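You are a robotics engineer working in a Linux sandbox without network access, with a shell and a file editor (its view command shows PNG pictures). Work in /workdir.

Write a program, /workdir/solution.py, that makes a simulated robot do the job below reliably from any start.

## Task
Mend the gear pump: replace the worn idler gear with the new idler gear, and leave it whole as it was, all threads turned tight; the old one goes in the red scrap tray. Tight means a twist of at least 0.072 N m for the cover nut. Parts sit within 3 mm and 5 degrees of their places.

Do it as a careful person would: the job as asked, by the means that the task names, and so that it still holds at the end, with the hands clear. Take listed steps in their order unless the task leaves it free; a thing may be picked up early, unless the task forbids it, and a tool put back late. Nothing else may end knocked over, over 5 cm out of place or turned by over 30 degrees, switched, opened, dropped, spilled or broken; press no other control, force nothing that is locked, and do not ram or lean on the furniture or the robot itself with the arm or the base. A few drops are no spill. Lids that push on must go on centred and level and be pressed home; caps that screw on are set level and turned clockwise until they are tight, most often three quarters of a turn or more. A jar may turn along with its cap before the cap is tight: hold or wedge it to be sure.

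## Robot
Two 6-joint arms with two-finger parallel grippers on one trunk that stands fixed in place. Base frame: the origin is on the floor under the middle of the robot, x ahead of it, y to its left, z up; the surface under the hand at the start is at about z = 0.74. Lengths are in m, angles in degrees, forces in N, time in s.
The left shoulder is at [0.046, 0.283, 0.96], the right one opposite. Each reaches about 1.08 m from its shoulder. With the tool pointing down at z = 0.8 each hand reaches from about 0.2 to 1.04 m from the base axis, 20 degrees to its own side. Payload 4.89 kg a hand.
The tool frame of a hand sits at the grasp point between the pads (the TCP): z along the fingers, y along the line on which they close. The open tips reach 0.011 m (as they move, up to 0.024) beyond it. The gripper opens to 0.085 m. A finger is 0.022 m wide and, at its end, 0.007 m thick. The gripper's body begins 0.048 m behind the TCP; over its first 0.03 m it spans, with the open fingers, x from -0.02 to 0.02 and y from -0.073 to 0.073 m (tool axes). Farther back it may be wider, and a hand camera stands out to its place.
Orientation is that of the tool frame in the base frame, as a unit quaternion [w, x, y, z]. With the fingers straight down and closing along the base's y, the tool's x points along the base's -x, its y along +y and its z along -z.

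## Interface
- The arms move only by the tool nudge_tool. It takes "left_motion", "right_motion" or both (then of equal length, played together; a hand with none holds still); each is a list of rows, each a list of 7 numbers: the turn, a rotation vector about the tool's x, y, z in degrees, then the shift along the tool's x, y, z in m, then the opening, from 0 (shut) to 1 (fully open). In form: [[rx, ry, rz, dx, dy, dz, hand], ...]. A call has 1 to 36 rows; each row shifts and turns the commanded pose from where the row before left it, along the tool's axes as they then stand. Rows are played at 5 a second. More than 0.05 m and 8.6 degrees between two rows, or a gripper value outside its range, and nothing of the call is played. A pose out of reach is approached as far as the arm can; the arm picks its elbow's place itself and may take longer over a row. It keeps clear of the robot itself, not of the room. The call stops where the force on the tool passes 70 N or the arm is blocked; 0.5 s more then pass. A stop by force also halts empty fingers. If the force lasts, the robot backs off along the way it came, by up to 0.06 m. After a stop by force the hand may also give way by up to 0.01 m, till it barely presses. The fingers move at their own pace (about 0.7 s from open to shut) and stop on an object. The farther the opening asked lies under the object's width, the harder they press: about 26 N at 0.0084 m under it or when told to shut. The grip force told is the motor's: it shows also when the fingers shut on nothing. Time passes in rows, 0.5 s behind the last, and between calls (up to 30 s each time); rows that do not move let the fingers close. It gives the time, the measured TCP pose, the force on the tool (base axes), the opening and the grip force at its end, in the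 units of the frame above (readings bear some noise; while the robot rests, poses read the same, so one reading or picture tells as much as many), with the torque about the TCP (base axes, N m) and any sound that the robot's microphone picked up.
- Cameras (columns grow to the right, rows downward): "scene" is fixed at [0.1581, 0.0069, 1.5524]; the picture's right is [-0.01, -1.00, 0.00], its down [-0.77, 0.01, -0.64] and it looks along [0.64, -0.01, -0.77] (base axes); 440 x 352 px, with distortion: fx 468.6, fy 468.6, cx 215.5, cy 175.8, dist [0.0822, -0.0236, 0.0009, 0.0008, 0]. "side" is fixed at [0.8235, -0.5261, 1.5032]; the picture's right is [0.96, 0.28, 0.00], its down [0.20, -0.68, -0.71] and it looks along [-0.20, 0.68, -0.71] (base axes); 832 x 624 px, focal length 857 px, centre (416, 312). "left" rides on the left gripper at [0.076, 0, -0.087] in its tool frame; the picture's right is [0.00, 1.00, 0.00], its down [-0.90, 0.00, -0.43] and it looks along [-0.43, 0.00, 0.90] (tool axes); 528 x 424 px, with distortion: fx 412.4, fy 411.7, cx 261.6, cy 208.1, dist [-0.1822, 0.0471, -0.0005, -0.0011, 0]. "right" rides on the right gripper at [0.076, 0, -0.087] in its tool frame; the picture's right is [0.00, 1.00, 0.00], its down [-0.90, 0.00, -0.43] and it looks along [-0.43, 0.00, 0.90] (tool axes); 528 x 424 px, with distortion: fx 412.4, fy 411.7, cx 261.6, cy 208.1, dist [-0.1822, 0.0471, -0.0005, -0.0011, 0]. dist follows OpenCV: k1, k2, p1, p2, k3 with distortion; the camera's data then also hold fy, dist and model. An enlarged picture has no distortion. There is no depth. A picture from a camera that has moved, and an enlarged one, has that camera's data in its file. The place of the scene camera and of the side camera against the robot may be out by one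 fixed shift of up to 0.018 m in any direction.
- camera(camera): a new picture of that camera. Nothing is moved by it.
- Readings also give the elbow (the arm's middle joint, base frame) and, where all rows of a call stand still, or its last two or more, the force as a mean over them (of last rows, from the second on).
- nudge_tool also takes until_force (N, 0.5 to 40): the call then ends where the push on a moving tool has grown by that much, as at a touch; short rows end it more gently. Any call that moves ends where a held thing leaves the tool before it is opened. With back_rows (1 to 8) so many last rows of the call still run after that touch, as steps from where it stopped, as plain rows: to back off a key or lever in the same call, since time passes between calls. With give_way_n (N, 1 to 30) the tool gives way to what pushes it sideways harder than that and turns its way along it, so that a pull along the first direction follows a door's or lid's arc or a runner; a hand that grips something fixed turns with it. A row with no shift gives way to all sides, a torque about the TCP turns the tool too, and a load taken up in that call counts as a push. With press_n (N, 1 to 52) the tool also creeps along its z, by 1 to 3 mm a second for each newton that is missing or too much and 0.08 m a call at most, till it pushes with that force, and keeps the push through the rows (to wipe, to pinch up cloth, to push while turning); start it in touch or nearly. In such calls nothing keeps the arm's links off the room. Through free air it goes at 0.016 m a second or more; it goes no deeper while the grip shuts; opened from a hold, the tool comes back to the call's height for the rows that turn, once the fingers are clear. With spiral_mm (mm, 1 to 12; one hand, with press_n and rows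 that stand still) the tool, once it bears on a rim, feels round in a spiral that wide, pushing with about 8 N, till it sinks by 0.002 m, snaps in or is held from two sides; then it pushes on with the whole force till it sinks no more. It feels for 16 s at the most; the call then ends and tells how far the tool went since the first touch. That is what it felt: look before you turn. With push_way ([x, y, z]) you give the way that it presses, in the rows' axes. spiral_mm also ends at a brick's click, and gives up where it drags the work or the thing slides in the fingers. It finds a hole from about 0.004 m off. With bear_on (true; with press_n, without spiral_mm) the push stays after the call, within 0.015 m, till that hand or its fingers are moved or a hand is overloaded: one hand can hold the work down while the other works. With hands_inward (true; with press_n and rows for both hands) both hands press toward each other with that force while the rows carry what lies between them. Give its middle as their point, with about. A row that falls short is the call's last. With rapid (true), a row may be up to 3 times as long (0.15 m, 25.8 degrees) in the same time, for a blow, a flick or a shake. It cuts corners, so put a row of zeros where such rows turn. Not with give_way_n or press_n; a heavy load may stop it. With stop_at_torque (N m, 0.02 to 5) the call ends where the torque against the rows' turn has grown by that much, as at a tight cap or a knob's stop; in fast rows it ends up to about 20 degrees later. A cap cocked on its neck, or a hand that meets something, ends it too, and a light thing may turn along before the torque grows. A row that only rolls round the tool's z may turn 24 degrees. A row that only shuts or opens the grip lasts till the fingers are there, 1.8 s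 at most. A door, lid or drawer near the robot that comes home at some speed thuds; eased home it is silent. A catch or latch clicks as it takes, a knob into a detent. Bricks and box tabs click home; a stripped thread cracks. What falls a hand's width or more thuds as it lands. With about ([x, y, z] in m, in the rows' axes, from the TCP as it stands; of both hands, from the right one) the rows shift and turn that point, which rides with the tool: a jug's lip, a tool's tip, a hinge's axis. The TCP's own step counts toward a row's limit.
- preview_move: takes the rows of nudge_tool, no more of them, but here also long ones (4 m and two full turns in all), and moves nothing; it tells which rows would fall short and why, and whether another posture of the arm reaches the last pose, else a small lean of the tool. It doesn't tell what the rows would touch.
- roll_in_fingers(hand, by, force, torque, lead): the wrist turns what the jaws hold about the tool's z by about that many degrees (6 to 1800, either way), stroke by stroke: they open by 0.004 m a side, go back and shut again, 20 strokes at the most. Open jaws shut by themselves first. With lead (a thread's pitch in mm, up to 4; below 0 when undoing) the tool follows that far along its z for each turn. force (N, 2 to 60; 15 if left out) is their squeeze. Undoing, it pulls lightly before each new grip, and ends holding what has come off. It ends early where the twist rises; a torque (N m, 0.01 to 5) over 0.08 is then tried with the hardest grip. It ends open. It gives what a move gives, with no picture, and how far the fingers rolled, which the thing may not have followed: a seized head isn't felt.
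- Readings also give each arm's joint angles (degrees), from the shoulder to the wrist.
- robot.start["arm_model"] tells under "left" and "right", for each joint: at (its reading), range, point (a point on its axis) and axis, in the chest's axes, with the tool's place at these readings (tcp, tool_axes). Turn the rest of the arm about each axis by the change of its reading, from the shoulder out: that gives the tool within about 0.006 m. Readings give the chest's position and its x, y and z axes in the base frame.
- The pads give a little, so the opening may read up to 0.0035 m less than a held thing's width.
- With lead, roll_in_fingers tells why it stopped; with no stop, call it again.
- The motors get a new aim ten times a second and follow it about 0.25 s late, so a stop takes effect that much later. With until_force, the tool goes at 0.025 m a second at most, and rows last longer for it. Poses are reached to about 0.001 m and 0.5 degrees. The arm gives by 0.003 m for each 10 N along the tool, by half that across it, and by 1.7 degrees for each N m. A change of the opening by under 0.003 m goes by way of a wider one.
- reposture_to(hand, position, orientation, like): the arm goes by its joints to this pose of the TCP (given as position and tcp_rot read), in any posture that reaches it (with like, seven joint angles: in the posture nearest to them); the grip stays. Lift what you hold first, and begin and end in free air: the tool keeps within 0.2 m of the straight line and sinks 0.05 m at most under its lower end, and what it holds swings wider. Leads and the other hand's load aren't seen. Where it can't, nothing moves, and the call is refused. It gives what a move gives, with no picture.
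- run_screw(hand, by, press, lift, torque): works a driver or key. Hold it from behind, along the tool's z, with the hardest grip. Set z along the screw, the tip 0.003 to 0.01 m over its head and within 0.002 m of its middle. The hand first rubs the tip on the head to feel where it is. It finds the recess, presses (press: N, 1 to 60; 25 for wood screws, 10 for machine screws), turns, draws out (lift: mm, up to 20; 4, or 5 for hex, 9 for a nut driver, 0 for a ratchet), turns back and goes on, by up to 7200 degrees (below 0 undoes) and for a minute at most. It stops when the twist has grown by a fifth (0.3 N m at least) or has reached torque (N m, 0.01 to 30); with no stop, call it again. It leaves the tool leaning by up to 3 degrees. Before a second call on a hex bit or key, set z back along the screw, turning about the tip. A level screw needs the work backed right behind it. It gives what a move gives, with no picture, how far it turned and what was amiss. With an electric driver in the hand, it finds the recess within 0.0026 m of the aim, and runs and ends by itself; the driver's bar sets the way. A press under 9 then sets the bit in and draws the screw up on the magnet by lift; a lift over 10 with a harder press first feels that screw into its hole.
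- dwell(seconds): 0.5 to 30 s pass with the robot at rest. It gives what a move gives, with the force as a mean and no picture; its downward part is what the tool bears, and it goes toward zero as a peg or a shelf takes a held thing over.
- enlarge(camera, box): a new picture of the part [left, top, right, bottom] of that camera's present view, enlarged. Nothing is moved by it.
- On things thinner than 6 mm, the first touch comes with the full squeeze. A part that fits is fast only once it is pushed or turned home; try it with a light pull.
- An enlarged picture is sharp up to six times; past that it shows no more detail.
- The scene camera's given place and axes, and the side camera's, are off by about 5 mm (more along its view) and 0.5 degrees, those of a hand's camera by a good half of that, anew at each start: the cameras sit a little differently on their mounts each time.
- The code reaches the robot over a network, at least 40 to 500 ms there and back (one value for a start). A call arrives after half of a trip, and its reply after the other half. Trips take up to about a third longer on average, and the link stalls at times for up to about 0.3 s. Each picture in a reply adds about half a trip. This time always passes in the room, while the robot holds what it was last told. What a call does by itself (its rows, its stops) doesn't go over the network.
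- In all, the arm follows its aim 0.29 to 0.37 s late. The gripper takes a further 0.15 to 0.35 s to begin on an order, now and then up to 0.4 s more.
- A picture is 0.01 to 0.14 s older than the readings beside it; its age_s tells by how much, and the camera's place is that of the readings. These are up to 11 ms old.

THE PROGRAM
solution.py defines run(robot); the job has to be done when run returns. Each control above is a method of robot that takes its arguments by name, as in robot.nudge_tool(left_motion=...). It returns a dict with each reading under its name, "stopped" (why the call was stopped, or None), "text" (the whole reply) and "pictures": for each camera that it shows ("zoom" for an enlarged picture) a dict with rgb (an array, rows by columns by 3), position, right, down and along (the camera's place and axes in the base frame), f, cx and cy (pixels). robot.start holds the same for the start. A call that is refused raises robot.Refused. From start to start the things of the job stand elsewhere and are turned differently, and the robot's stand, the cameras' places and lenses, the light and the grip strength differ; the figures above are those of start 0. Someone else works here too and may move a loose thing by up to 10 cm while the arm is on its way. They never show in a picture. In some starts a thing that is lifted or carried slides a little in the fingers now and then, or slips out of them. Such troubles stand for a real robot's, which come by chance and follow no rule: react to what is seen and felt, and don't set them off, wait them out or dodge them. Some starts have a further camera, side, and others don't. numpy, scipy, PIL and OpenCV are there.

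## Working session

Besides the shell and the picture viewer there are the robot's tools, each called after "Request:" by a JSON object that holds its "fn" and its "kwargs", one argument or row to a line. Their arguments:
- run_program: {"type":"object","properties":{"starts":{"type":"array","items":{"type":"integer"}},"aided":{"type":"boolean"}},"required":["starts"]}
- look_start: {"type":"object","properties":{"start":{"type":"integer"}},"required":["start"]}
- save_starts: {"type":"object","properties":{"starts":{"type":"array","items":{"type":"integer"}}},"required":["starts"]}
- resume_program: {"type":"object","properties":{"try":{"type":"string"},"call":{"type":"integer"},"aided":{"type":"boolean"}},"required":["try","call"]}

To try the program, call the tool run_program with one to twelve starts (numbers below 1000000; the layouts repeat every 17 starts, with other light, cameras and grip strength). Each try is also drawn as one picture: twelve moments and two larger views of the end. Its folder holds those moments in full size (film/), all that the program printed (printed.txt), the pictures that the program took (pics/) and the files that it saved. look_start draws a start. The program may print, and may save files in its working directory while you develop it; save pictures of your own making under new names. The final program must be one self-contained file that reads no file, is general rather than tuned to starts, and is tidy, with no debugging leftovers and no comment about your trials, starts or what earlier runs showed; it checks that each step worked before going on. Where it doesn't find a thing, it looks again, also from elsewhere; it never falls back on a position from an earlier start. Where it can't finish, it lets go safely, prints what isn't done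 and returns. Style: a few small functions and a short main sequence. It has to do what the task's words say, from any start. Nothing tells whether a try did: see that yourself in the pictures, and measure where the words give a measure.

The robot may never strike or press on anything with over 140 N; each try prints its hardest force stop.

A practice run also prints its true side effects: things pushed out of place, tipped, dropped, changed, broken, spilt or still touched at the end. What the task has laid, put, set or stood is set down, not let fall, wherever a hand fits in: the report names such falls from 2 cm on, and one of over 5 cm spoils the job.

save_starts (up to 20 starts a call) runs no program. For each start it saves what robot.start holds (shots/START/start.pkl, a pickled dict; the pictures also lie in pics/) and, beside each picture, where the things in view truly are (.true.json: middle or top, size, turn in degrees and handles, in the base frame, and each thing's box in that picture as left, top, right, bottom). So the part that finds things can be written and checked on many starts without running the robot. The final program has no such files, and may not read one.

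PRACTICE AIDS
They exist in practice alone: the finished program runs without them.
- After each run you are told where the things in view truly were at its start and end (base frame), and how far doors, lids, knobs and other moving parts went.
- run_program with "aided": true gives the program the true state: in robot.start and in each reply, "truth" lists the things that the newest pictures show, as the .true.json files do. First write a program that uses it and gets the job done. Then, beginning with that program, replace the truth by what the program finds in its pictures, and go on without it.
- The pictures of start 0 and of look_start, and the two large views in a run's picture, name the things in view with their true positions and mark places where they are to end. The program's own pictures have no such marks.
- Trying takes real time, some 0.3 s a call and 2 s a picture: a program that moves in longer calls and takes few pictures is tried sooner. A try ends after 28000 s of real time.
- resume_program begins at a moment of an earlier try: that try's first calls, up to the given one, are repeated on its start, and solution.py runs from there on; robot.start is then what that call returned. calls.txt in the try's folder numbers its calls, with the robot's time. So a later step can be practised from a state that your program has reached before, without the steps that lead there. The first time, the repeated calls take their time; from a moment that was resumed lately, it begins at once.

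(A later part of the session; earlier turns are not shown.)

```bash
cd /workdir && sed -n 1,420p solution.py
```

```text
"""Mend the gear pump: nuts and cover off, idler gear swapped, cover and nuts on again."""
import cv2
import numpy as np
from scipy import ndimage
from scipy.optimize import least_squares
from scipy.spatial.transform import Rotation

UP = np.array([0.0, 0.0, 1.0])
FULL_OPENING = 0.085
TIP = 0.0238  # how far the nearly shut fingertips reach beyond the TCP
PITCH = 0.00125


class Failed(Exception):
    """A step that could not be done."""


class Dropped(Failed):
    """A part has slipped out of the fingers."""


def spin(degrees):
    return turn_by(np.radians(degrees) * UP)


def turn_by(vector):
    return cv2.Rodrigues(np.array(vector, float))[0]


def turn_of(matrix):
    return Rotation.from_matrix(matrix).as_rotvec()


def wrap(degrees, period=360.0):
    return (degrees + period / 2) % period - period / 2


def unit(vector):
    return vector / max(np.linalg.norm(vector), 1e-12)


def at_height(point, z):
    return np.array([point[0], point[1], z])


def yaw_of(way):
    return np.degrees(np.arctan2(way[1], way[0]))


def pointing_down(yaw, lean=(0.0, 0.0, 0.0)):
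    """Tool axes with the fingers down and the camera behind the direction yaw."""
    return turn_by(lean) @ spin(yaw) @ np.diag([-1.0, 1.0, -1.0])


def yaw_and_lean(axes):
    lean = unit(np.cross(-UP, axes[:, 2])) * np.arccos(np.clip(-axes[2, 2], -1, 1))
    return yaw_of(-turn_by(-lean) @ axes[:, 0]), lean


class Arm:
    """One arm: its readings, the pose last commanded, and straight moves."""

    def __init__(self, robot, side):
        self.robot, self.side = robot, side
        self.read(robot.start)
        self.aim, self.aim_axes, self.opening = self.position, self.axes, 1.0
        self.holding = False
        model = robot.start["arm_model"][side]
        joints = np.array(model["point"]) + robot.start["chest position"]
        tcp = np.array(model["tcp"]) + robot.start["chest position"]
        across = np.array(model["axis"][1])
        links = np.diff(joints[[1, 3, 4]], axis=0)
        self.shoulder = joints[0]
        self.offset = (tcp - joints[0]) @ across
        self.span = np.linalg.norm(links - np.outer(links @ across, across), axis=1).sum()
        self.hand_length = (tcp - joints[5]) @ self.axes[:, 2]
        self.wrist_length = np.linalg.norm(np.cross(tcp - joints[5], self.axes[:, 2]))

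    def read(self, reply):
        def get(name):
            return reply[f"{self.side}_{name}"]

        self.position = np.array(get("position"))
        self.axes = Rotation.from_quat(np.roll(get("tcp_rot"), -1)).as_matrix()
        self.width = get("gripper_width")
        self.force = np.array(reply.get(f"{self.side}_mean force", get("wrist_force")))
        self.twist = get("ft_torque")[2]
        self.stopped = "at the end of its reach" if "out of reach" in reply["text"] else reply["stopped"]

    def heading(self, point):
        """The yaw at which the last joint is in the middle of its range."""
        x, y = (point - self.shoulder)[:2]
        return np.degrees(np.arctan2(y, x) - np.arcsin(np.clip(self.offset / np.hypot(x, y), -1, 1)))

    def nearest_yaw(self, point, yaw, period, wanted=0.0):
        """Of the yaws alike by period, the one nearest to heading + wanted."""
        middle = self.heading(point) + wanted
        return middle + wrap(yaw - middle, period)

    def forearm(self, point, axes):
        """For a pose of the tool: where the wrist joins the forearm, and the yaw of the arm."""
        wrist = point - axes[:, 2] * self.hand_length
        yaw = self.heading(wrist)
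        return wrist - unit(np.cross(axes[:, 2], spin(yaw)[:, 1])) * self.wrist_length, yaw

    def reaches(self, point, axes):
        end, yaw = self.forearm(point, axes)
        out, _, up = (end - self.shoulder) @ spin(yaw)
        roll = wrap(yaw_and_lean(axes)[0] - yaw)
        return abs(roll) < 160 and out > 0.07 and 0.19 < np.hypot(out, up) < self.span - 0.012

    def underside(self, point, axes):
        """For a pose of the tool: points under the forearm's end, which stands out to the arm's own side."""
        end, yaw = self.forearm(point, axes)
        points = [(x, y, z) for x, z in ((-0.04, -0.03), (0, -0.048), (0.04, -0.03))
                  for y in np.arange(-0.05, 0.2, 0.03) * -np.sign(self.offset)]
        return end + points @ spin(yaw).T

    def lean(self, point, degrees):
        """A lean that brings the wrist nearer to the shoulder."""
        return -np.radians(degrees) * spin(self.heading(point))[:, 1]

    def play(self, rows, **options):
        """Play rows of [turn, shift, opening]; tells whether they all ran."""
        rows = [[float(value) for value in row] for row in rows]
        for first in range(0, len(rows), 36):
            part = rows[first:first + 36]
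            try:
                self.read(self.robot.nudge_tool(**{f"{self.side}_motion": part}, **options))
            except self.robot.Refused as refusal:
                raise Failed(f"a move was refused: {refusal}")
            if self.stopped or "press_n" in options:
                self.aim, self.aim_axes = self.position, self.aim_axes if "until_force" in options else self.axes
            else:
                for row in part:
                    self.aim = self.aim + self.aim_axes @ row[3:6]
                    self.aim_axes = self.aim_axes @ turn_by(np.radians(row[:3]))
            if self.holding and (self.width < 0.006 or "left the tool" in (self.stopped or "")):
                self.holding = False
                raise Dropped("it slipped out of the fingers")
            if self.stopped:
                return False
        return True

    def rows_to(self, point, axes):
        def unwound(place, tool):
            yaw, lean = yaw_and_lean(tool)
            return self.nearest_yaw(place - tool[:, 2] * self.hand_length, yaw, 360), lean

        (yaw0, lean0), (yaw1, lean1) = unwound(self.aim, self.aim_axes), unwound(point, axes)
        count = int(max(np.linalg.norm(point - self.aim) / 0.04, np.linalg.norm(lean1 - lean0) / 0.06)) + 1
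        roll = yaw1 - yaw0 - np.clip(yaw1 - yaw0, -6 * count, 6 * count)
        rolls = [[0, 0, -roll / (abs(roll) // 23 + 1), 0, 0, 0, self.opening]] * int(abs(roll) // 23 + 1)
        # Rolling toward the middle of the joint's range comes first, away from it last.
        roll_first = abs(yaw0 - self.heading(self.aim)) > abs(yaw1 - self.heading(point))
        yaw0, yaw1 = (yaw0 + roll, yaw1) if roll_first else (yaw0, yaw1 - roll)
        tools = [pointing_down(yaw, lean) for yaw, lean in
                 zip(np.linspace(yaw0, yaw1, count + 1), np.linspace(lean0, lean1, count + 1))]
        rows = [[*np.degrees(turn_of(a.T @ b)), *(a.T @ (point - self.aim) / count), self.opening]
                for a, b in zip(tools, tools[1:])]
        return rows if abs(roll) < 1e-6 else rolls + rows if roll_first else rows + rolls

    def still(self, count=1):
        return [[0, 0, 0, 0, 0, 0, self.opening]] * count

    def open_to(self, width):
        """The row, if one is needed, that brings the fingers to a width."""
        if width is None or abs(width / FULL_OPENING - self.opening) < 1e-6:
            return []
        self.opening = width / FULL_OPENING
        return self.still()

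    def move(self, point, axes=None, width=None):
        """A straight move through free air; what it misses by corrects the next one."""
        axes = self.aim_axes if axes is None else axes
        if not self.play(self.open_to(width) + self.rows_to(point, axes) + self.still(2)):
            raise Failed(f"the arm was {self.stopped}")
        miss = self.position - self.aim
        self.aim = self.aim + miss * (0.5 if np.linalg.norm(miss) < 0.002 else 0.85)
        self.aim_axes = turn_by(0.4 * turn_of(self.axes @ self.aim_axes.T)) @ self.aim_axes

    def settle(self, point, axes, tip=np.zeros(3)):
        """Move, and correct until a point that rides with the tool is as near as the joints allow."""
        for _ in range(4):
            self.move(point - axes @ tip, axes)
            miss = self.position + self.axes @ tip - point
            if np.hypot(*self.force[:2]) > 6:
                raise Failed("something is in the hand's way")
            if np.hypot(*miss[:2]) < 0.0006 and abs(miss[2]) < 0.0015:
                return
        if np.linalg.norm(miss) > 0.003:
            raise Failed("a place was out of reach")

    def rise(self, z):
        if self.aim[2] < z - 0.003:
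            self.move(at_height(self.aim, z))

    def feel(self, z, force, slow=np.inf):
        """Go straight up or down to height z, the last stretch slowly; tells whether something stopped the tool."""
        rows, way = [], z - self.aim[2]
        last = np.clip(way, -slow, slow)
        for stretch, step in ((way - last, 0.004), (last, 0.0015)):
            count = int(np.ceil(abs(stretch) / step))
            rows += [[0, 0, 0, *(self.aim_axes[2] * stretch / count), self.opening] for _ in range(count)]
        return not self.play(rows, until_force=force)

    def press(self, force, rows, **options):
        """Play rows while the tool creeps straight down till it pushes with a force."""
        self.play(rows, press_n=force, push_way=(-self.aim_axes[2]).tolist(), **options)

    def grip(self, width):
        self.play(self.open_to(width))

    def screw(self, degrees, width, step=24, **options):
        """Grip and turn along the thread, clockwise for degrees over 0; tells whether all of it ran."""
        count = int(np.ceil(abs(degrees) / step))
        shut = self.open_to(width)
        row = [0, 0, degrees / count, 0, 0, PITCH * degrees / 360 / count, self.opening]
        return self.play(shut + [row] * count, **options)


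# Tints are (log green/red, log green/blue), with the colour cast taken out.
TINTS = {"bench": (0.24, 0.19), "grey": (0.02, -0.02), "blue": (0.35, -0.39),
         "red": (-1.15, 0.1), "wood": (-0.22, 0.43), "rust": (-0.45, 0.35)}


class Picture:
    """A picture with its lens and the pose of its camera."""

    def __init__(self, data):
        self.rgb = data["rgb"].astype(np.float32)
        self.position = np.array(data["position"])
        self.axes = np.array([data["right"], data["down"], data["along"]]).T
        self.focal = np.array([data["f"], data.get("fy", data["f"])])
        self.centre = np.array([data["cx"], data["cy"]])
        self.dist = np.array(data.get("dist", np.zeros(5)), float)
        logs = np.log(cv2.GaussianBlur(self.rgb, (0, 0), 1.0) + 1)
        tint = logs[..., 1:2] - logs[..., ::2]
        bench = np.array(TINTS["bench"])
        for _ in range(4):
            green = (np.linalg.norm(tint - bench, axis=2) < 0.11) & (self.rgb[..., 1] > 40)
            bench = np.median(tint[green], axis=0) if green.sum() > 500 else bench
        self.tint = (tint - bench + TINTS["bench"]).astype(np.float32)
        self.light = self.rgb.mean(axis=2) / np.median(self.rgb[green] if green.sum() > 500 else self.rgb)

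    def mask(self, colour, within):
        return (np.linalg.norm(self.tint - TINTS[colour], axis=2) < within).astype(np.float32)

    def pixels(self, points):
        seen = (points - self.position) @ self.axes
        x, y = np.moveaxis(np.clip(seen[..., :2] / np.maximum(seen[..., 2:], 0.01), -1.2, 1.2), -1, 0)
        k1, k2, p1, p2, k3 = self.dist
        r2 = x * x + y * y
        gain = 1 + r2 * (k1 + r2 * (k2 + r2 * k3)) + 2 * (p1 * y + p2 * x)
        return np.stack([x * gain + p2 * r2, y * gain + p1 * r2], axis=-1) * self.focal + self.centre

    def ray(self, pixel):
        plain = (np.array(pixel, float).reshape(1, 1, 2) - self.centre) / self.focal
        way = self.axes @ np.append(cv2.undistortPoints(plain, np.eye(3), self.dist), 1)
        return way / np.linalg.norm(way)

    def sample(self, layer, pixels, outside=np.nan):
        places = np.atleast_3d(pixels.T).T.astype(np.float32)
        values = cv2.remap(layer, places[..., 0], places[..., 1], cv2.INTER_LINEAR,
                           borderMode=cv2.BORDER_CONSTANT, borderValue=(outside,) * 3)
        return values.reshape(pixels.shape[:-1] + layer.shape[2:])

    def at(self, layer, points, outside=np.nan):
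        return self.sample(layer, self.pixels(points), outside)


def grid(centre, cells, pitch):
    """A level square of points round centre, cells to each side."""
    x, y = np.meshgrid(*[np.arange(-cells, cells + 1) * pitch] * 2)
    return centre + np.stack([x, y, 0 * x], axis=-1)


class Outline:
    """A level edge of a part: points on it, and the way out of the part at each."""

    def __init__(self, corners, z, spacing=0.001):
        corners = np.array(corners, float)
        points, normals = [], []
        for start, end in zip(corners, np.roll(corners, -1, axis=0)):
            length = np.linalg.norm(end - start)
            count = max(round(length / spacing), 1)
            points += [[*(start + (end - start) * (k + 0.5) / count), z] for k in range(count)]
            normals += [[(end - start)[1] / length, (start - end)[0] / length, 0]] * count
        self.points, self.normals, self.z = np.array(points), np.array(normals), z


def arc(x, y, radius, first, last, count):
    angles = np.radians(np.linspace(first, last, count))
    return [(x + radius * np.cos(a), y + radius * np.sin(a)) for a in angles]


def rounded(length, width, radius):
    x, y = length / 2 - radius, width / 2 - radius
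    return [point for k, (a, b) in enumerate([(x, y), (-x, y), (-x, -y), (x, -y)])
            for point in arc(a, b, radius, 90 * k, 90 * k + 90, 7)]


def edge_field(image):
    """The way across the edge at each pixel, its angle doubled so that both sides count alike."""
    image = cv2.GaussianBlur(np.log(image + 10), (0, 0), 0.8)
    slope = np.nan_to_num((np.gradient(image, axis=1) + 1j * np.gradient(image, axis=0)) ** 2)
    field = slope.sum(axis=2) / (np.abs(slope).sum(axis=2) + 0.002)
    return np.dstack([field.real, field.imag]).astype(np.float32)


def correlate(field, offsets, ways, size):
    """How well edges at these offsets, with these doubled ways, lie on the field at each shift."""
    cells = np.round(offsets).astype(int) + size
    template = np.zeros((2 * size + 1, 2 * size + 1, 2), np.float32)
    np.add.at(template, (cells[:, 1], cells[:, 0]), np.c_[ways.real, ways.imag])
    return cv2.matchTemplate(field, template, cv2.TM_CCORR)


def match(picture, shape, around, radius, yaws, pitch=0.001):
    """Search round a point for a level part; gives its place, yaw and a score up to 1."""
    reach, scores = int(radius / pitch), 0
    for outline in shape:
        size = int(np.linalg.norm(outline.points[:, :2], axis=1).max() / pitch) + 2
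        field = edge_field(picture.at(picture.rgb, grid(around + outline.z * UP, reach + size, pitch)))
        layers = [correlate(field, outline.points @ turn.T / pitch, (outline.normals @ turn.T @ [1, 1j, 0]) ** 2, size)
                  for turn in map(spin, yaws)]
        scores = scores + np.array(layers) / sum(len(other.points) for other in shape)
    turn, row, column = np.unravel_index(scores.argmax(), scores.shape)
    return around + np.array([column - reach, row - reach, 0]) * pitch, yaws[turn], scores.max()


def search(pictures, edges, around, poses, pitch, others):
    """Search 30 cells round a point, not at others, for a part in some poses; gives a score, middle and axes."""
    shifts = np.mgrid[-30:31, -30:31, -30:31].reshape(3, -1).T * pitch
    for other in others:
        shifts = shifts[np.linalg.norm(around + shifts - other, axis=1) > 0.01]
    size, views = int(0.031 / pitch), []

    def cells(points, plane, toward, distance):
        return points @ plane.T * (distance / (distance - points @ toward) / pitch)[:, None]

    for picture in pictures:
        toward = unit(picture.position - around)
        right = unit(np.cross(picture.axes[:, 1], toward))
        view = np.array([right, np.cross(toward, right)]), toward, np.linalg.norm(picture.position - around)
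        field = edge_field(picture.at(picture.rgb, around + grid(0, 55 + size, pitch)[..., :2] @ view[0]))
        column, row = np.clip(np.round(cells(shifts, *view)).astype(int) + 55, 0, 110).T
        views.append((view, field, row * 111 + column))
    results = []
    for axes in poses:
        scores = 0
        for view, field, index in views:
            points, along = edges(view[1] @ axes)
            ways = along @ axes.T @ view[0].T @ [1j, -1]
            ways = ways ** 2 / (abs(ways) + 1e-9) / abs(ways).sum()
            scores = scores + correlate(field, cells(points @ axes.T, *view), ways, size).ravel()[index]
        results.append((scores.max() / len(views), around + shifts[scores.argmax()], axes))
    return max(results, key=lambda result: result[0])


def nearest_edges(picture, points, normals, reach):
    """For points of an outline: which have an edge near, its pixel, and the way across it."""
    pixels = picture.pixels(points)
    along = picture.pixels(points + 1e-4 * np.cross(UP, normals)) - pixels
    along /= np.linalg.norm(along, axis=1, keepdims=True) + 1e-12
    across = along[:, ::-1] * [1, -1]
    steps = np.arange(-reach - 1, reach + 1.1, 0.5)
    line = pixels[:, None] + steps[:, None] * across[:, None]
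    colours = sum(picture.sample(picture.rgb, line + k * along[:, None]) for k in (-1, 0, 1)) / 3
    slope = np.linalg.norm(colours[:, 2:] - colours[:, :-2], axis=2)
    slope = np.nan_to_num(ndimage.gaussian_filter1d(slope, 1.0, axis=1))
    before, here, after = slope[:, :-2], slope[:, 1:-1], slope[:, 2:]
    crests = here * (here > before) * (here >= after) * np.exp(-(steps[2:-2] / reach) ** 2)
    best = np.arange(len(points)), crests.argmax(axis=1)
    between = 0.25 * (before - after)[best] / np.minimum((before - 2 * here + after)[best], -1e-6)
    found = crests[best] > 4
    return found, (pixels + (steps[2:-2][best[1]] + between)[:, None] * across)[found], across[found]


def fit(pictures, shape, guesses, spread):
    """Fit a part's outlines to the pictures' edges, from one (place, yaw) guess a picture.

    Unknown are the part's shift and turn and, where spread goes on, the camera's on its mount;
    spread tells how far each may be out. Gives the place, the axes and the share of edges met.
    """
    points, normals = np.vstack([o.points for o in shape]), np.vstack([o.normals for o in shape])
    poses = [(place, spin(yaw)) for place, yaw in guesses]
    (start, level), spread = poses[0], np.pad(spread, (0, 12 - len(spread)))
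    mounts, values = [(picture.position, picture.axes) for picture in pictures], np.zeros(np.count_nonzero(spread))

    def apply(values):
        change = np.zeros(12)
        change[spread > 0] = values * spread[spread > 0]
        for picture, (position, axes) in zip(pictures, mounts):
            picture.position, picture.axes = position + axes @ change[6:9], axes @ turn_by(change[9:])
        return start + change[:3], level @ turn_by(change[3:6])

    def misses(values):
        place, axes = apply(values)
        return np.concatenate([((picture.pixels(place + points[found] @ axes.T) - pixels) * across).sum(axis=1)
                               for picture, (found, pixels, across) in zip(pictures, edges)] + [0.4 * values])

    for reach in (3, 2, 2):
        edges = [nearest_edges(picture, place + points @ axes.T, normals @ axes.T, reach)
                 for picture, (place, axes) in zip(pictures, poses)]
        values = least_squares(misses, values, loss="cauchy", f_scale=0.4).x
        poses = [apply(values)] * len(pictures)
    return *poses[0], (np.abs(misses(values)) < 0.8).sum() / len(points) / len(pictures)


def locate(pictures, shape, around, radius, yaws, tilt=0.0):
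    """The place and axes of a nearly level part near a point, or None."""
    matches = [match(picture, shape, around, radius, yaws) for picture in pictures]
    if min(score for *_, score in matches) < 0.25:
        return None
    place, axes, share = fit(pictures, shape, [found[:2] for found in matches], [0.003, 0.003, 0.005, tilt, tilt, 0.1])
    return (place, axes) if share > 0.45 else None


def peaks(points, votes, least, apart):
```

```bash
cd /workdir && sed -n 420,800p solution.py
```

```text
def peaks(points, votes, least, apart):
    """The points at which the votes peak, the highest first."""
    peak = (votes == ndimage.maximum_filter(votes, apart)) & (votes > least)
    return list(points[peak][np.argsort(-votes[peak])])


def largest(mask):
    labels, _ = ndimage.label(mask)
    return labels == 1 + np.bincount(labels.ravel(), minlength=2)[1:].argmax()


def filled(mask):
    hull = np.zeros(mask.shape, np.uint8)
    if mask.any():
        cv2.fillConvexPoly(hull, cv2.convexHull(cv2.findNonZero(mask.astype(np.uint8))), 1)
    return hull > 0


# The parts. Heights count from a part's foot; the pump's x runs along its cover's long side.
BENCH_HEIGHT = 0.74
BODY_TOP, COVER_TOP, BLOCK_TOP, TRAY_FLOOR = 0.078, 0.086, 0.036, 0.004
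STUDS = [(0.04, 0.03), (-0.04, -0.03), (0.04, -0.03), (-0.04, 0.03)]
THREAD = 0.0069  # how high a nut stands where its thread begins
POCKET = 0.0155  # from the pump's middle to either gear's
TEETH_TOP, SHAFT = 0.04, 0.012
TOOTH = [(0.0112, -0.00215), (0.0153, -0.00195), (0.0184, -0.0007)]
TOOTH += [(radius, -side) for radius, side in TOOTH[::-1]]
TEETH = [spin(36 * k)[:2, :2] @ point for k in range(10) for point in TOOTH]
PHASES, END_OVER_END = np.arange(0, 36, 3), np.diag([1, -1, -1])
MOST_LEAN = 0.9  # how far the hand may lean over the bench, in radians


def cover_shape(foot):
    return [Outline(rounded(0.1002, 0.0802, 0.01), foot + 0.008),
            Outline(rounded(0.0544, 0.0233, 0.009), foot + 0.0188)]


COVER = cover_shape(0)
PUMP = cover_shape(BODY_TOP) + [Outline(rounded(0.1492, 0.1094, 0.0005), 0.007)]
GEAR = [Outline(TEETH, TEETH_TOP)]


def upright(axes):
    return axes[2, 2] > np.cos(np.radians(14))


def rust(picture, point):
    """The share of rust round a point."""
    return picture.at(picture.mask("rust", 0.25), grid(point, 12, 0.001), 0).mean()


class Part:
    """A loose part, with its middle and axes as last seen or left.

    At home its foot stands in the pump, turned by its phase, and the hand that holds it there by its yaw.
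    It is gripped by its width, the fingertips a gap above its ledge, and goes a depth into its home,
    turned to and fro by its play. It looks the same when turned by its period.
    """

    gap, ends, rusty = 0.001, (1,), False
    turns, leans, asides = (0, 180), np.arange(0, 0.55, 0.1), (0,)  # how the hand may stand to an upright part

    def __init__(self, name, home, phase, yaw):
        self.name, self.yaw, self.known, self.failures, self.tried = name, yaw, True, 0, []
        self.belongs(home, phase)

    def belongs(self, home, phase):
        self.home, self.phase = home, phase
        self.middle, self.axes = home + self.half * UP, spin(phase)
        self.haunts = [self.middle]  # places at which the part would not show as a change

    @property
    def foot(self):
        return self.middle - self.half * self.axes[:, 2]

    @property
    def rest(self):
        """About how high the middle is when the part rests on something as it is turned."""
        return self.half if upright(self.axes) else self.radius + 0.3 * self.half * abs(self.axes[2, 2])

    def slant(self, tool):
        """How far a hand that grips the part like this would lean with the part stood up."""
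        return np.arccos(min(max(-end * self.axes[:, 2] @ tool[:, 2] for end in self.ends), 1))

    def grips(self):
        """The ways to grip the part as it stands or lies: a ledge for the fingertips, the tool's axes and a width."""
        if upright(self.axes):
            return [(self.foot + self.axes @ spin(turn) @ [aside, 0, self.ledge],
                     self.axes @ pointing_down(turn, -lean * spin(turn)[:, 1]), self.width)
                    for turn in self.turns for lean in self.leans for aside in self.asides]
        halves = [self.radius] * 2 + [self.half] * 2 * int(abs(self.axes[2, 2]) < 0.25)  # across it, or end to end
        ways = [spin(yaw_of(self.axes[:, 2]) + turn)[:, 0] for turn in (0, 180, 90, 270)]
        return [(self.middle - self.radius * (UP + 0.4 * lean * way),
                 pointing_down(yaw_of(way) + turn, lean * np.cross(UP, way)), 2 * half)
                for way, half in zip(ways, halves) for turn in (0, 180) for lean in (0, 0.4, MOST_LEAN - 0.05)]

    def awkwardness(self, ledge, tool, width):
        """Under 1 for a grip square onto a standing part, or one by which a lying part can be stood up."""
        yaw, lean = yaw_and_lean(tool)
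        tried = sum(np.linalg.norm(ledge - place) < 0.004 and np.trace(tool.T @ axes) > 2.9
                    for place, axes in self.tried)
        if upright(self.axes):
            askew = abs(wrap(yaw - yaw_of(self.axes[:, 0]), min(self.period, 180))) / 10
            aside = 400 * np.linalg.norm(np.cross(ledge - self.foot, self.axes[:, 2]))
            return 60 * tried + askew + aside + 10 * np.linalg.norm(lean) + abs(wrap(yaw - self.yaw)) / 200
        slant = max(np.linalg.norm(lean), 0 if self.rusty else self.slant(tool))
        return 60 * tried + slant / MOST_LEAN + abs(tool[:, 1] @ self.axes[:, 2]) + 0.4 * (width < self.radius)


class Nut(Part):
    half, radius, size, width, ledge, depth, period, play = 0.01, 0.007, (0.02, 0.02), 0.013, 0, 0.005, 60, 6
    gap, turns, leans, asides = 0.0025, range(0, 360, 20), (0, 0.25, -0.25, 0.5, -0.5), (0, 0.0065, -0.0065)
    SKIN = np.array([(*point, z - 0.01) for radius, z, sides in
                     [(0.0087, 0.0008, 24), (0.0076, 0.017, 6), (0.0042, 0.0186, 12), (0.002, 0.0199, 6)]
                     for point in arc(0, 0, radius, 0, 360, sides + 1)])
    POSES = [spin(phase) for phase in range(0, 60, 4)]
    POSES += [spin(heading) @ turn_by([0, tilt, 0]) @ spin(phase)
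              for tilt in (1.55, 1.69, 2.55) for heading in range(0, 360, 12) for phase in (0, 30)]

    def edges(self, toward):
        """The nut's outline as seen from a direction: points on it, and the way along it."""
        plane = np.linalg.svd(toward[None])[2][1:]
        corners = self.SKIN[cv2.convexHull((self.SKIN @ plane.T).astype(np.float32), returnPoints=False)[:, 0]]
        steps = (np.roll(corners, -1, axis=0) - corners) / 8
        return np.vstack([corners + (k + 0.5) * steps for k in range(8)]), np.vstack([steps] * 8)

    def see(self, pictures, around, others):
        _, middle, _ = search(pictures, self.edges, around + 0.014 * UP, self.POSES, 0.001, others)
        score, middle, axes = search(pictures, self.edges, middle, self.POSES, 0.0004, others)
        light = np.mean([picture.at(picture.light, grid(middle, 4, 0.001), 1) for picture in pictures])
        grey = np.mean([picture.at(picture.mask("grey", 0.25), grid(middle, 4, 0.001), 0) for picture in pictures])
        if light < 0.8 and grey > 0.5 and score > 0.45 + 0.2 * light:
            yield middle, axes


class Cover(Part):
    half, radius, size, width, ledge, depth, period, play = 0.004, 0.04, (0.1, 0.08), 0.023, 0.008, 0.02, 360, 1

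    def see(self, pictures, around, _):
        yaws = yaw_of(self.axes[:, 0]) + np.arange(-90, 90, 3)
        for level in (0, 0.01, 0.02):
            found = locate(pictures, COVER, around + (level - self.half) * UP, 0.045, yaws, 0.1)
            if found and upright(found[1]) and not self.in_pump(found[0]):
                yield found[0] + self.half * found[1][:, 2], found[1]

    def in_pump(self, foot):
        """The open pump's top has the cover's outline, but lower than the cover can lie."""
        return foot[2] < self.home[2] - 0.004 and np.linalg.norm(foot - self.home) < 0.03


class Gear(Part):
    half, radius, size, width, ledge, depth, period, play = 0.026, 0.018, (0.06, 0.06), SHAFT, TEETH_TOP, 0.04, 36, 9
    ends, turns = (1, -1), range(0, 360, 36)
    RIMS = [Outline(TEETH, z, 0.002) for z in (-0.014, 0.014)]
    RIMS += [Outline(arc(0, 0, SHAFT / 2, 0, 340, 18), z, 0.002) for z in (-0.026, 0.026)]
    POSES = [spin(heading) @ turn_by([0, np.radians(tilt), 0]) @ spin(phase) for tilt in range(0, 91, 15)
             for heading in np.linspace(0, 360, 1 + int(24 * np.sin(np.radians(tilt))), endpoint=False)
             for phase in (0, 12, 24)]
    NUDGES = [turn_by(np.radians([x, y, 0])) @ spin(phase) for x in range(-12, 13, 4) for y in range(-12, 13, 4)
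              for phase in range(-18, 18, 6)]

    def grips(self):
        """A gear that lies or leans may also be taken by an end of its shaft."""
        ways = [end * self.axes[:, 2] for end in self.ends if end * self.axes[2, 2] > -0.2 and not upright(self.axes)]
        return super().grips() + [(self.middle + 0.027 * way - 0.01 * UP, pointing_down(yaw_of(way) + turn), SHAFT)
                                  for way in ways for turn in (0, 180)]

    def edges(self, toward):
        """The gear's edges that are seen from a direction: points on them, and the way along them."""
        side = unit(np.cross(UP, toward))[:2] * SHAFT / 2
        rails = [(x, y, z) for x, y in arc(0, 0, 0.0184, 0, 324, 10) for z in np.arange(-0.013, 0.014, 0.002)]
        rails += [(*(way * side), end * z) for way in (-1, 1) for end in (-1, 1)
                  for z in np.arange(0.015, 0.026, 0.002)]
        points = np.vstack([rails] + [rim.points for rim in self.RIMS])
        along = np.vstack([[UP] * len(rails)] + [np.cross(UP, rim.normals) for rim in self.RIMS])
        x, y, z = (points + np.arange(0.003, 0.05, 0.003)[:, None, None] * toward).T
        radius, angle = np.hypot(x, y), np.radians(wrap(np.degrees(np.arctan2(y, x)), 36))
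        teeth = (abs(z) < 0.014) & ((radius < 0.011) | (radius < 0.018) & (radius * abs(angle) < 0.002))
        seen = ~(teeth | (abs(z) < 0.026) & (radius < 0.0055)).any(axis=1)
        return points[seen], along[seen]

    def standing(self, pictures, around, radius=0.028):
        found = locate(pictures, GEAR, around - self.half * UP, radius, PHASES)
        return found and (found[0] + self.half * UP, found[1])

    def any_gears(self, pictures, around, others):
        """Gears that stand at this level, on the block or in a pocket, and then one in any pose."""
        yield from filter(None, (self.standing(pictures, around + level * UP, radius)
                                 for radius in (0.028, 0.075) for level in (0, 0.024, 0.036, -0.04)))
        _, middle, axes = max((search(pictures, self.edges, around + level * UP, self.POSES, 0.001, others)
                               for level in (0.012, -0.03)), key=lambda result: result[0])
        score, middle, axes = search(pictures, self.edges, middle, axes @ self.NUDGES, 0.001, others)
        if score > 0.35:
            axes = axes if axes[2, 2] > 0 else axes @ END_OVER_END
            yield upright(axes) and self.standing(pictures, middle) or (middle, axes)

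    def see(self, pictures, around, others):
        for middle, axes in self.any_gears(pictures, around, others):
            if (np.mean([rust(picture, middle + 0.012 * UP) for picture in pictures]) > 0.25) == self.rusty:
                yield middle, axes


CLEAR = BENCH_HEIGHT + 0.145  # a TCP height at which the fingers pass over the pump
SWING = 150  # the wrist turns a nut this far to either side of its middle


class Eye:
    """The camera on a hand."""

    def __init__(self, arm):
        self.arm = arm
        self.learn(Picture(arm.robot.start["pictures"][arm.side]))

    def learn(self, picture):
        """Note how the camera sits on the hand, from a picture taken where the hand is now."""
        tool = self.arm.axes
        self.place, self.turn = tool.T @ (picture.position - self.arm.position), tool.T @ picture.axes

    def shoot(self):
        arm = self.arm
        picture = Picture(arm.robot.camera(camera=arm.side)["pictures"][arm.side])
        picture.position, picture.axes = arm.position + arm.axes @ self.place, arm.axes @ self.turn
        return picture

    def look(self, point, distance=0.2, turn=0.0, lean=0):
        """A picture with the point in its middle, the hand above all the parts and turned from its heading."""
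        arm = self.arm
        for further in sorted(range(-25, 45, 5), key=abs):
            axes = pointing_down(arm.heading(point) + turn, arm.lean(point, lean + further))
            along = axes @ self.turn[:, 2]
            place = point - axes @ self.place - along * distance
            place += along * max(CLEAR - place[2], 0) / along[2]
            if arm.reaches(place, axes):
                arm.rise(CLEAR)
                arm.move(place, axes, FULL_OPENING)
                break
        return self.shoot()


def hand_points(width):
    """Points on the outside of the hand, its camera and the wrist, in the tool's axes."""
    half = width / 2
    fingers = [(0.011, half + 0.007, TIP), (0.011, half + 0.014, 0.005), (0.014, half + 0.022, -0.018),
               (0.02, half / 2 + 0.048, -0.038), (0.02, 0.073, -0.05)]
    body = [(0.02, 0.05, -0.048), (0.03, 0.05, -0.065)] + [(0.045, 0.045, -z) for z in np.arange(0.08, 0.23, 0.025)]
    points = [(a * x, b * y, z) for x, y, z in fingers for a in (-1, 0, 1) for b in (-1, 1)]
    points += [(a * x, b * y, z) for x, y, z in body for a in (-1, 1) for b in (-1, -0.5, 0, 0.5, 1)]
    points += [(x, y, z) for x, z in [(0.055, -0.09), (0.075, -0.083), (0.097, -0.075), (0.115, -0.11), (-0.07, -0.12)]
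               for y in (-0.022, 0, 0.022)]
    return np.array(points)


class Bench:
    """How high things may stand on the bench, from what pictures show to be empty."""

    STEP, CELLS = 0.004, 110
    AROUND = np.array(arc(0, 0, 0.008, 0, 315, 8) + arc(0, 0, 0.004, 0, 270, 4))

    def __init__(self, pump, yaw, pictures):
        self.centre, self.axes, self.points = pump, spin(yaw), grid(pump, self.CELLS, self.STEP)
        self.heights, self.taken = np.full(self.points.shape[:2], 0.205), {}
        for picture in pictures:
            tops = np.ones(picture.light.shape, np.float32)
            for colour, within, top in (("wood", 0.16, BLOCK_TOP), ("red", 0.45, 0.03), ("bench", 0.11, 0)):
                tops[picture.mask(colour, within) > 0] = top
            tops = ndimage.median_filter(tops, 5)
            for height in np.arange(0, 0.2, 0.006):
                empty = picture.at(tops, self.points + height * UP, 1) <= height + 1e-4
                self.heights[empty] = np.minimum(self.heights[empty], height)
        self.top = filled(largest(ndimage.binary_opening(self.heights == 0, iterations=2)))
        self.inland = ndimage.distance_transform_edt(self.top) * self.STEP
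        behind = (self.points - pump) @ self.axes[:, 1]
        self.heights[(behind < 0) & (self.inland < 0.01)] = 0
        tall = ndimage.binary_opening((self.heights > 0.2) & (self.inland > 0.02) & (behind > 0.1), iterations=6)
        self.open = self.top & (behind < behind[tall].min(initial=1))  # where the hand may go: in front of what is tall
        self.mark(pump - 0.009 * self.axes[:, 1], (0.156, 0.098), 0.012)
        self.mark(pump, (0.104, 0.092), COVER_TOP + 0.02)

    def patch(self, point, size):
        """The cells of a rectangle round a point, set square to the pump."""
        return (abs((self.points - point) @ self.axes)[..., :2] <= np.divide(size, 2)).all(axis=2)

    def mark(self, point, size, height):
        self.heights[self.patch(point, size)] = height

    def occupy(self, part):
        """Note that a part has been set down; clear() takes that back."""
        self.taken[part] = self.patch(part.middle, part.size) & (self.heights == 0)
        self.heights[self.taken[part]] = max(2 * part.half, 0.02)

    def clear(self, part):
        if part in self.taken:
            self.heights[self.taken.pop(part)] = 0

    def free_spots(self, size, near):
        """Free places for a part of this size, first those near a point, with room, and far from the edge."""
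        free = ndimage.distance_transform_edt((self.heights == 0) & self.open) * self.STEP
        middle = slice(self.CELLS - 17, self.CELLS + 18)
        room = ndimage.minimum_filter(free, footprint=self.patch(self.centre, size)[middle, middle])
        cost = np.linalg.norm((self.points - near)[..., :2], axis=2)
        cost -= 1.5 * np.minimum(self.inland, 0.13) + 3 * np.minimum(room, 0.036)
        return self.points[room > 0.006][np.argsort(cost[room > 0.006])][::3]

    def cells(self, points):
        steps = np.round((points[..., :2] - self.centre[:2]) / self.STEP).astype(int)
        return tuple(np.clip(steps + self.CELLS, 0, 2 * self.CELLS).T[::-1])

    def clashes(self, points):
        """How near to things these points get, coming straight down: 0 if all have room, 54 for each deep inside."""
        heights = self.heights[self.cells(points[:, None, :2] + self.AROUND)]
        inside = np.where(heights > 0, heights + 0.004, -0.005) > points[:, 2] - self.centre[2]
        return np.expm1(4 * inside.mean(axis=0)).sum()


def patches(pictures, colour):
    """Rough places of the things of a colour that stand amid the green bench, the likeliest first."""
    points, votes = grid(np.array([0.7, 0, BENCH_HEIGHT + 0.01]), 170, 0.005), 0.0
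    for picture in pictures:
        green = ndimage.binary_opening(picture.at(picture.mask("bench", 0.1), points, 0) > 0.5, iterations=2)
        amid = ndimage.binary_erosion(filled(largest(ndimage.binary_dilation(green, iterations=4))), iterations=9)
        amid &= ndimage.binary_dilation(green, iterations=5)
        votes = votes + picture.at(picture.mask(colour, 0.16), points, 0) * amid
    return peaks(points, ndimage.gaussian_filter(votes, 9), 0.01, 30)


def find_pump(robot):
    """Gives the camera of the arm nearer to the work, its picture of the pump, and the pump's rough place and yaw."""
    eyes = [Eye(Arm(robot, side)) for side in ("left", "right")]
    pictures = [Picture(data) for data in robot.start["pictures"].values()]
    for ahead in (0.55, 0.75, None):
        for guess in patches(pictures, "blue")[:3]:
            work = [guess] + patches(pictures, "wood")[:1]
            eye, idle = sorted(eyes, key=lambda eye: max(np.linalg.norm(p - eye.arm.shoulder) for p in work))
            idle.arm.move(at_height(idle.arm.shoulder + [0.36, 0, 0], BENCH_HEIGHT + 0.41), pointing_down(0))
            picture = eye.look(guess + 0.05 * UP, 0.34)
            place, yaw, score = max((match(picture, PUMP, at_height(guess, z), 0.11, np.arange(0, 180, 3), 0.0015)
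                                     for z in BENCH_HEIGHT + np.array([-0.01, 0, 0.01])), key=lambda found: found[2])
            if score > 0.4:
                return eye, picture, at_height(place, BENCH_HEIGHT), eye.arm.nearest_yaw(place, yaw, 180, -90)
        if ahead:
            pictures = [eye.look(at_height(eye.arm.shoulder + [ahead, 0, 0], BENCH_HEIGHT), 0.55) for eye in eyes]
    raise Failed("the pump was not found")


class Scene:
    """The pump, the tray and the parts, as the working hand's camera finds them."""

    def __init__(self, robot):
        self.eye, picture, self.pump, self.yaw = find_pump(robot)
        if not any(self.measure(picture) for _ in range(3)):
            raise Failed("the pump could not be measured")
        self.bench = Bench(self.pump, self.yaw, [picture] + self.first)
        self.see_tray(self.first[:2])
        arm = self.eye.arm
        along = arm.nearest_yaw(self.pump, self.yaw, 180)
        seats = [self.at(*stud, COVER_TOP) for stud in STUDS]
        self.nuts = [Nut(f"nut {k}", seat, self.yaw + 90, arm.heading(seat) + SWING) for k, seat in enumerate(seats, 1)]
        self.cover = Cover("the cover", self.at(0, 0, BODY_TOP), self.yaw, along)
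        self.drive, self.worn, self.new = (Gear(f"the {name} gear", self.pump, self.yaw, along)
                                           for name in ("drive", "worn", "new"))
        self.worn.rusty = True

    def at(self, x, y, z):
        return self.pump + spin(self.yaw) @ [x, y, z]

    def survey(self):
        """Two wide pictures of the bench, and five of the pump from all round."""
        places = [self.at(x, -0.025, 0) for x in (-0.1, 0.17)]
        return ([self.eye.look(place, 0.42, self.yaw + 90 - self.eye.arm.heading(place)) for place in places]
                + [self.eye.look(self.at(0, 0, COVER_TOP), 0.2, turn, lean)
                   for turn, lean in ((-130, 0), (-65, 22), (0, 0), (65, 22), (130, 0))])

    def measure(self, overview):
        """Survey, and fit the pump's place, its height last, and how the camera sits; tells whether all that agrees."""
        self.first = self.survey()
        pictures, self.pump = [overview] + self.first, at_height(self.pump, BENCH_HEIGHT)
        for height in (0, 0, 0, 0.01):
            guesses = [match(picture, PUMP, self.pump, 0.015, self.yaw + np.arange(-3, 4))[:2] for picture in pictures]
            spread = [0.01, 0.01, height, 0, 0, 0.05] + [0.003, 0.003, 0.008] + [0.005] * 3
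            self.pump, axes, share = fit(pictures, PUMP, guesses, spread)
            self.yaw = yaw_of(axes[:, 0])
```

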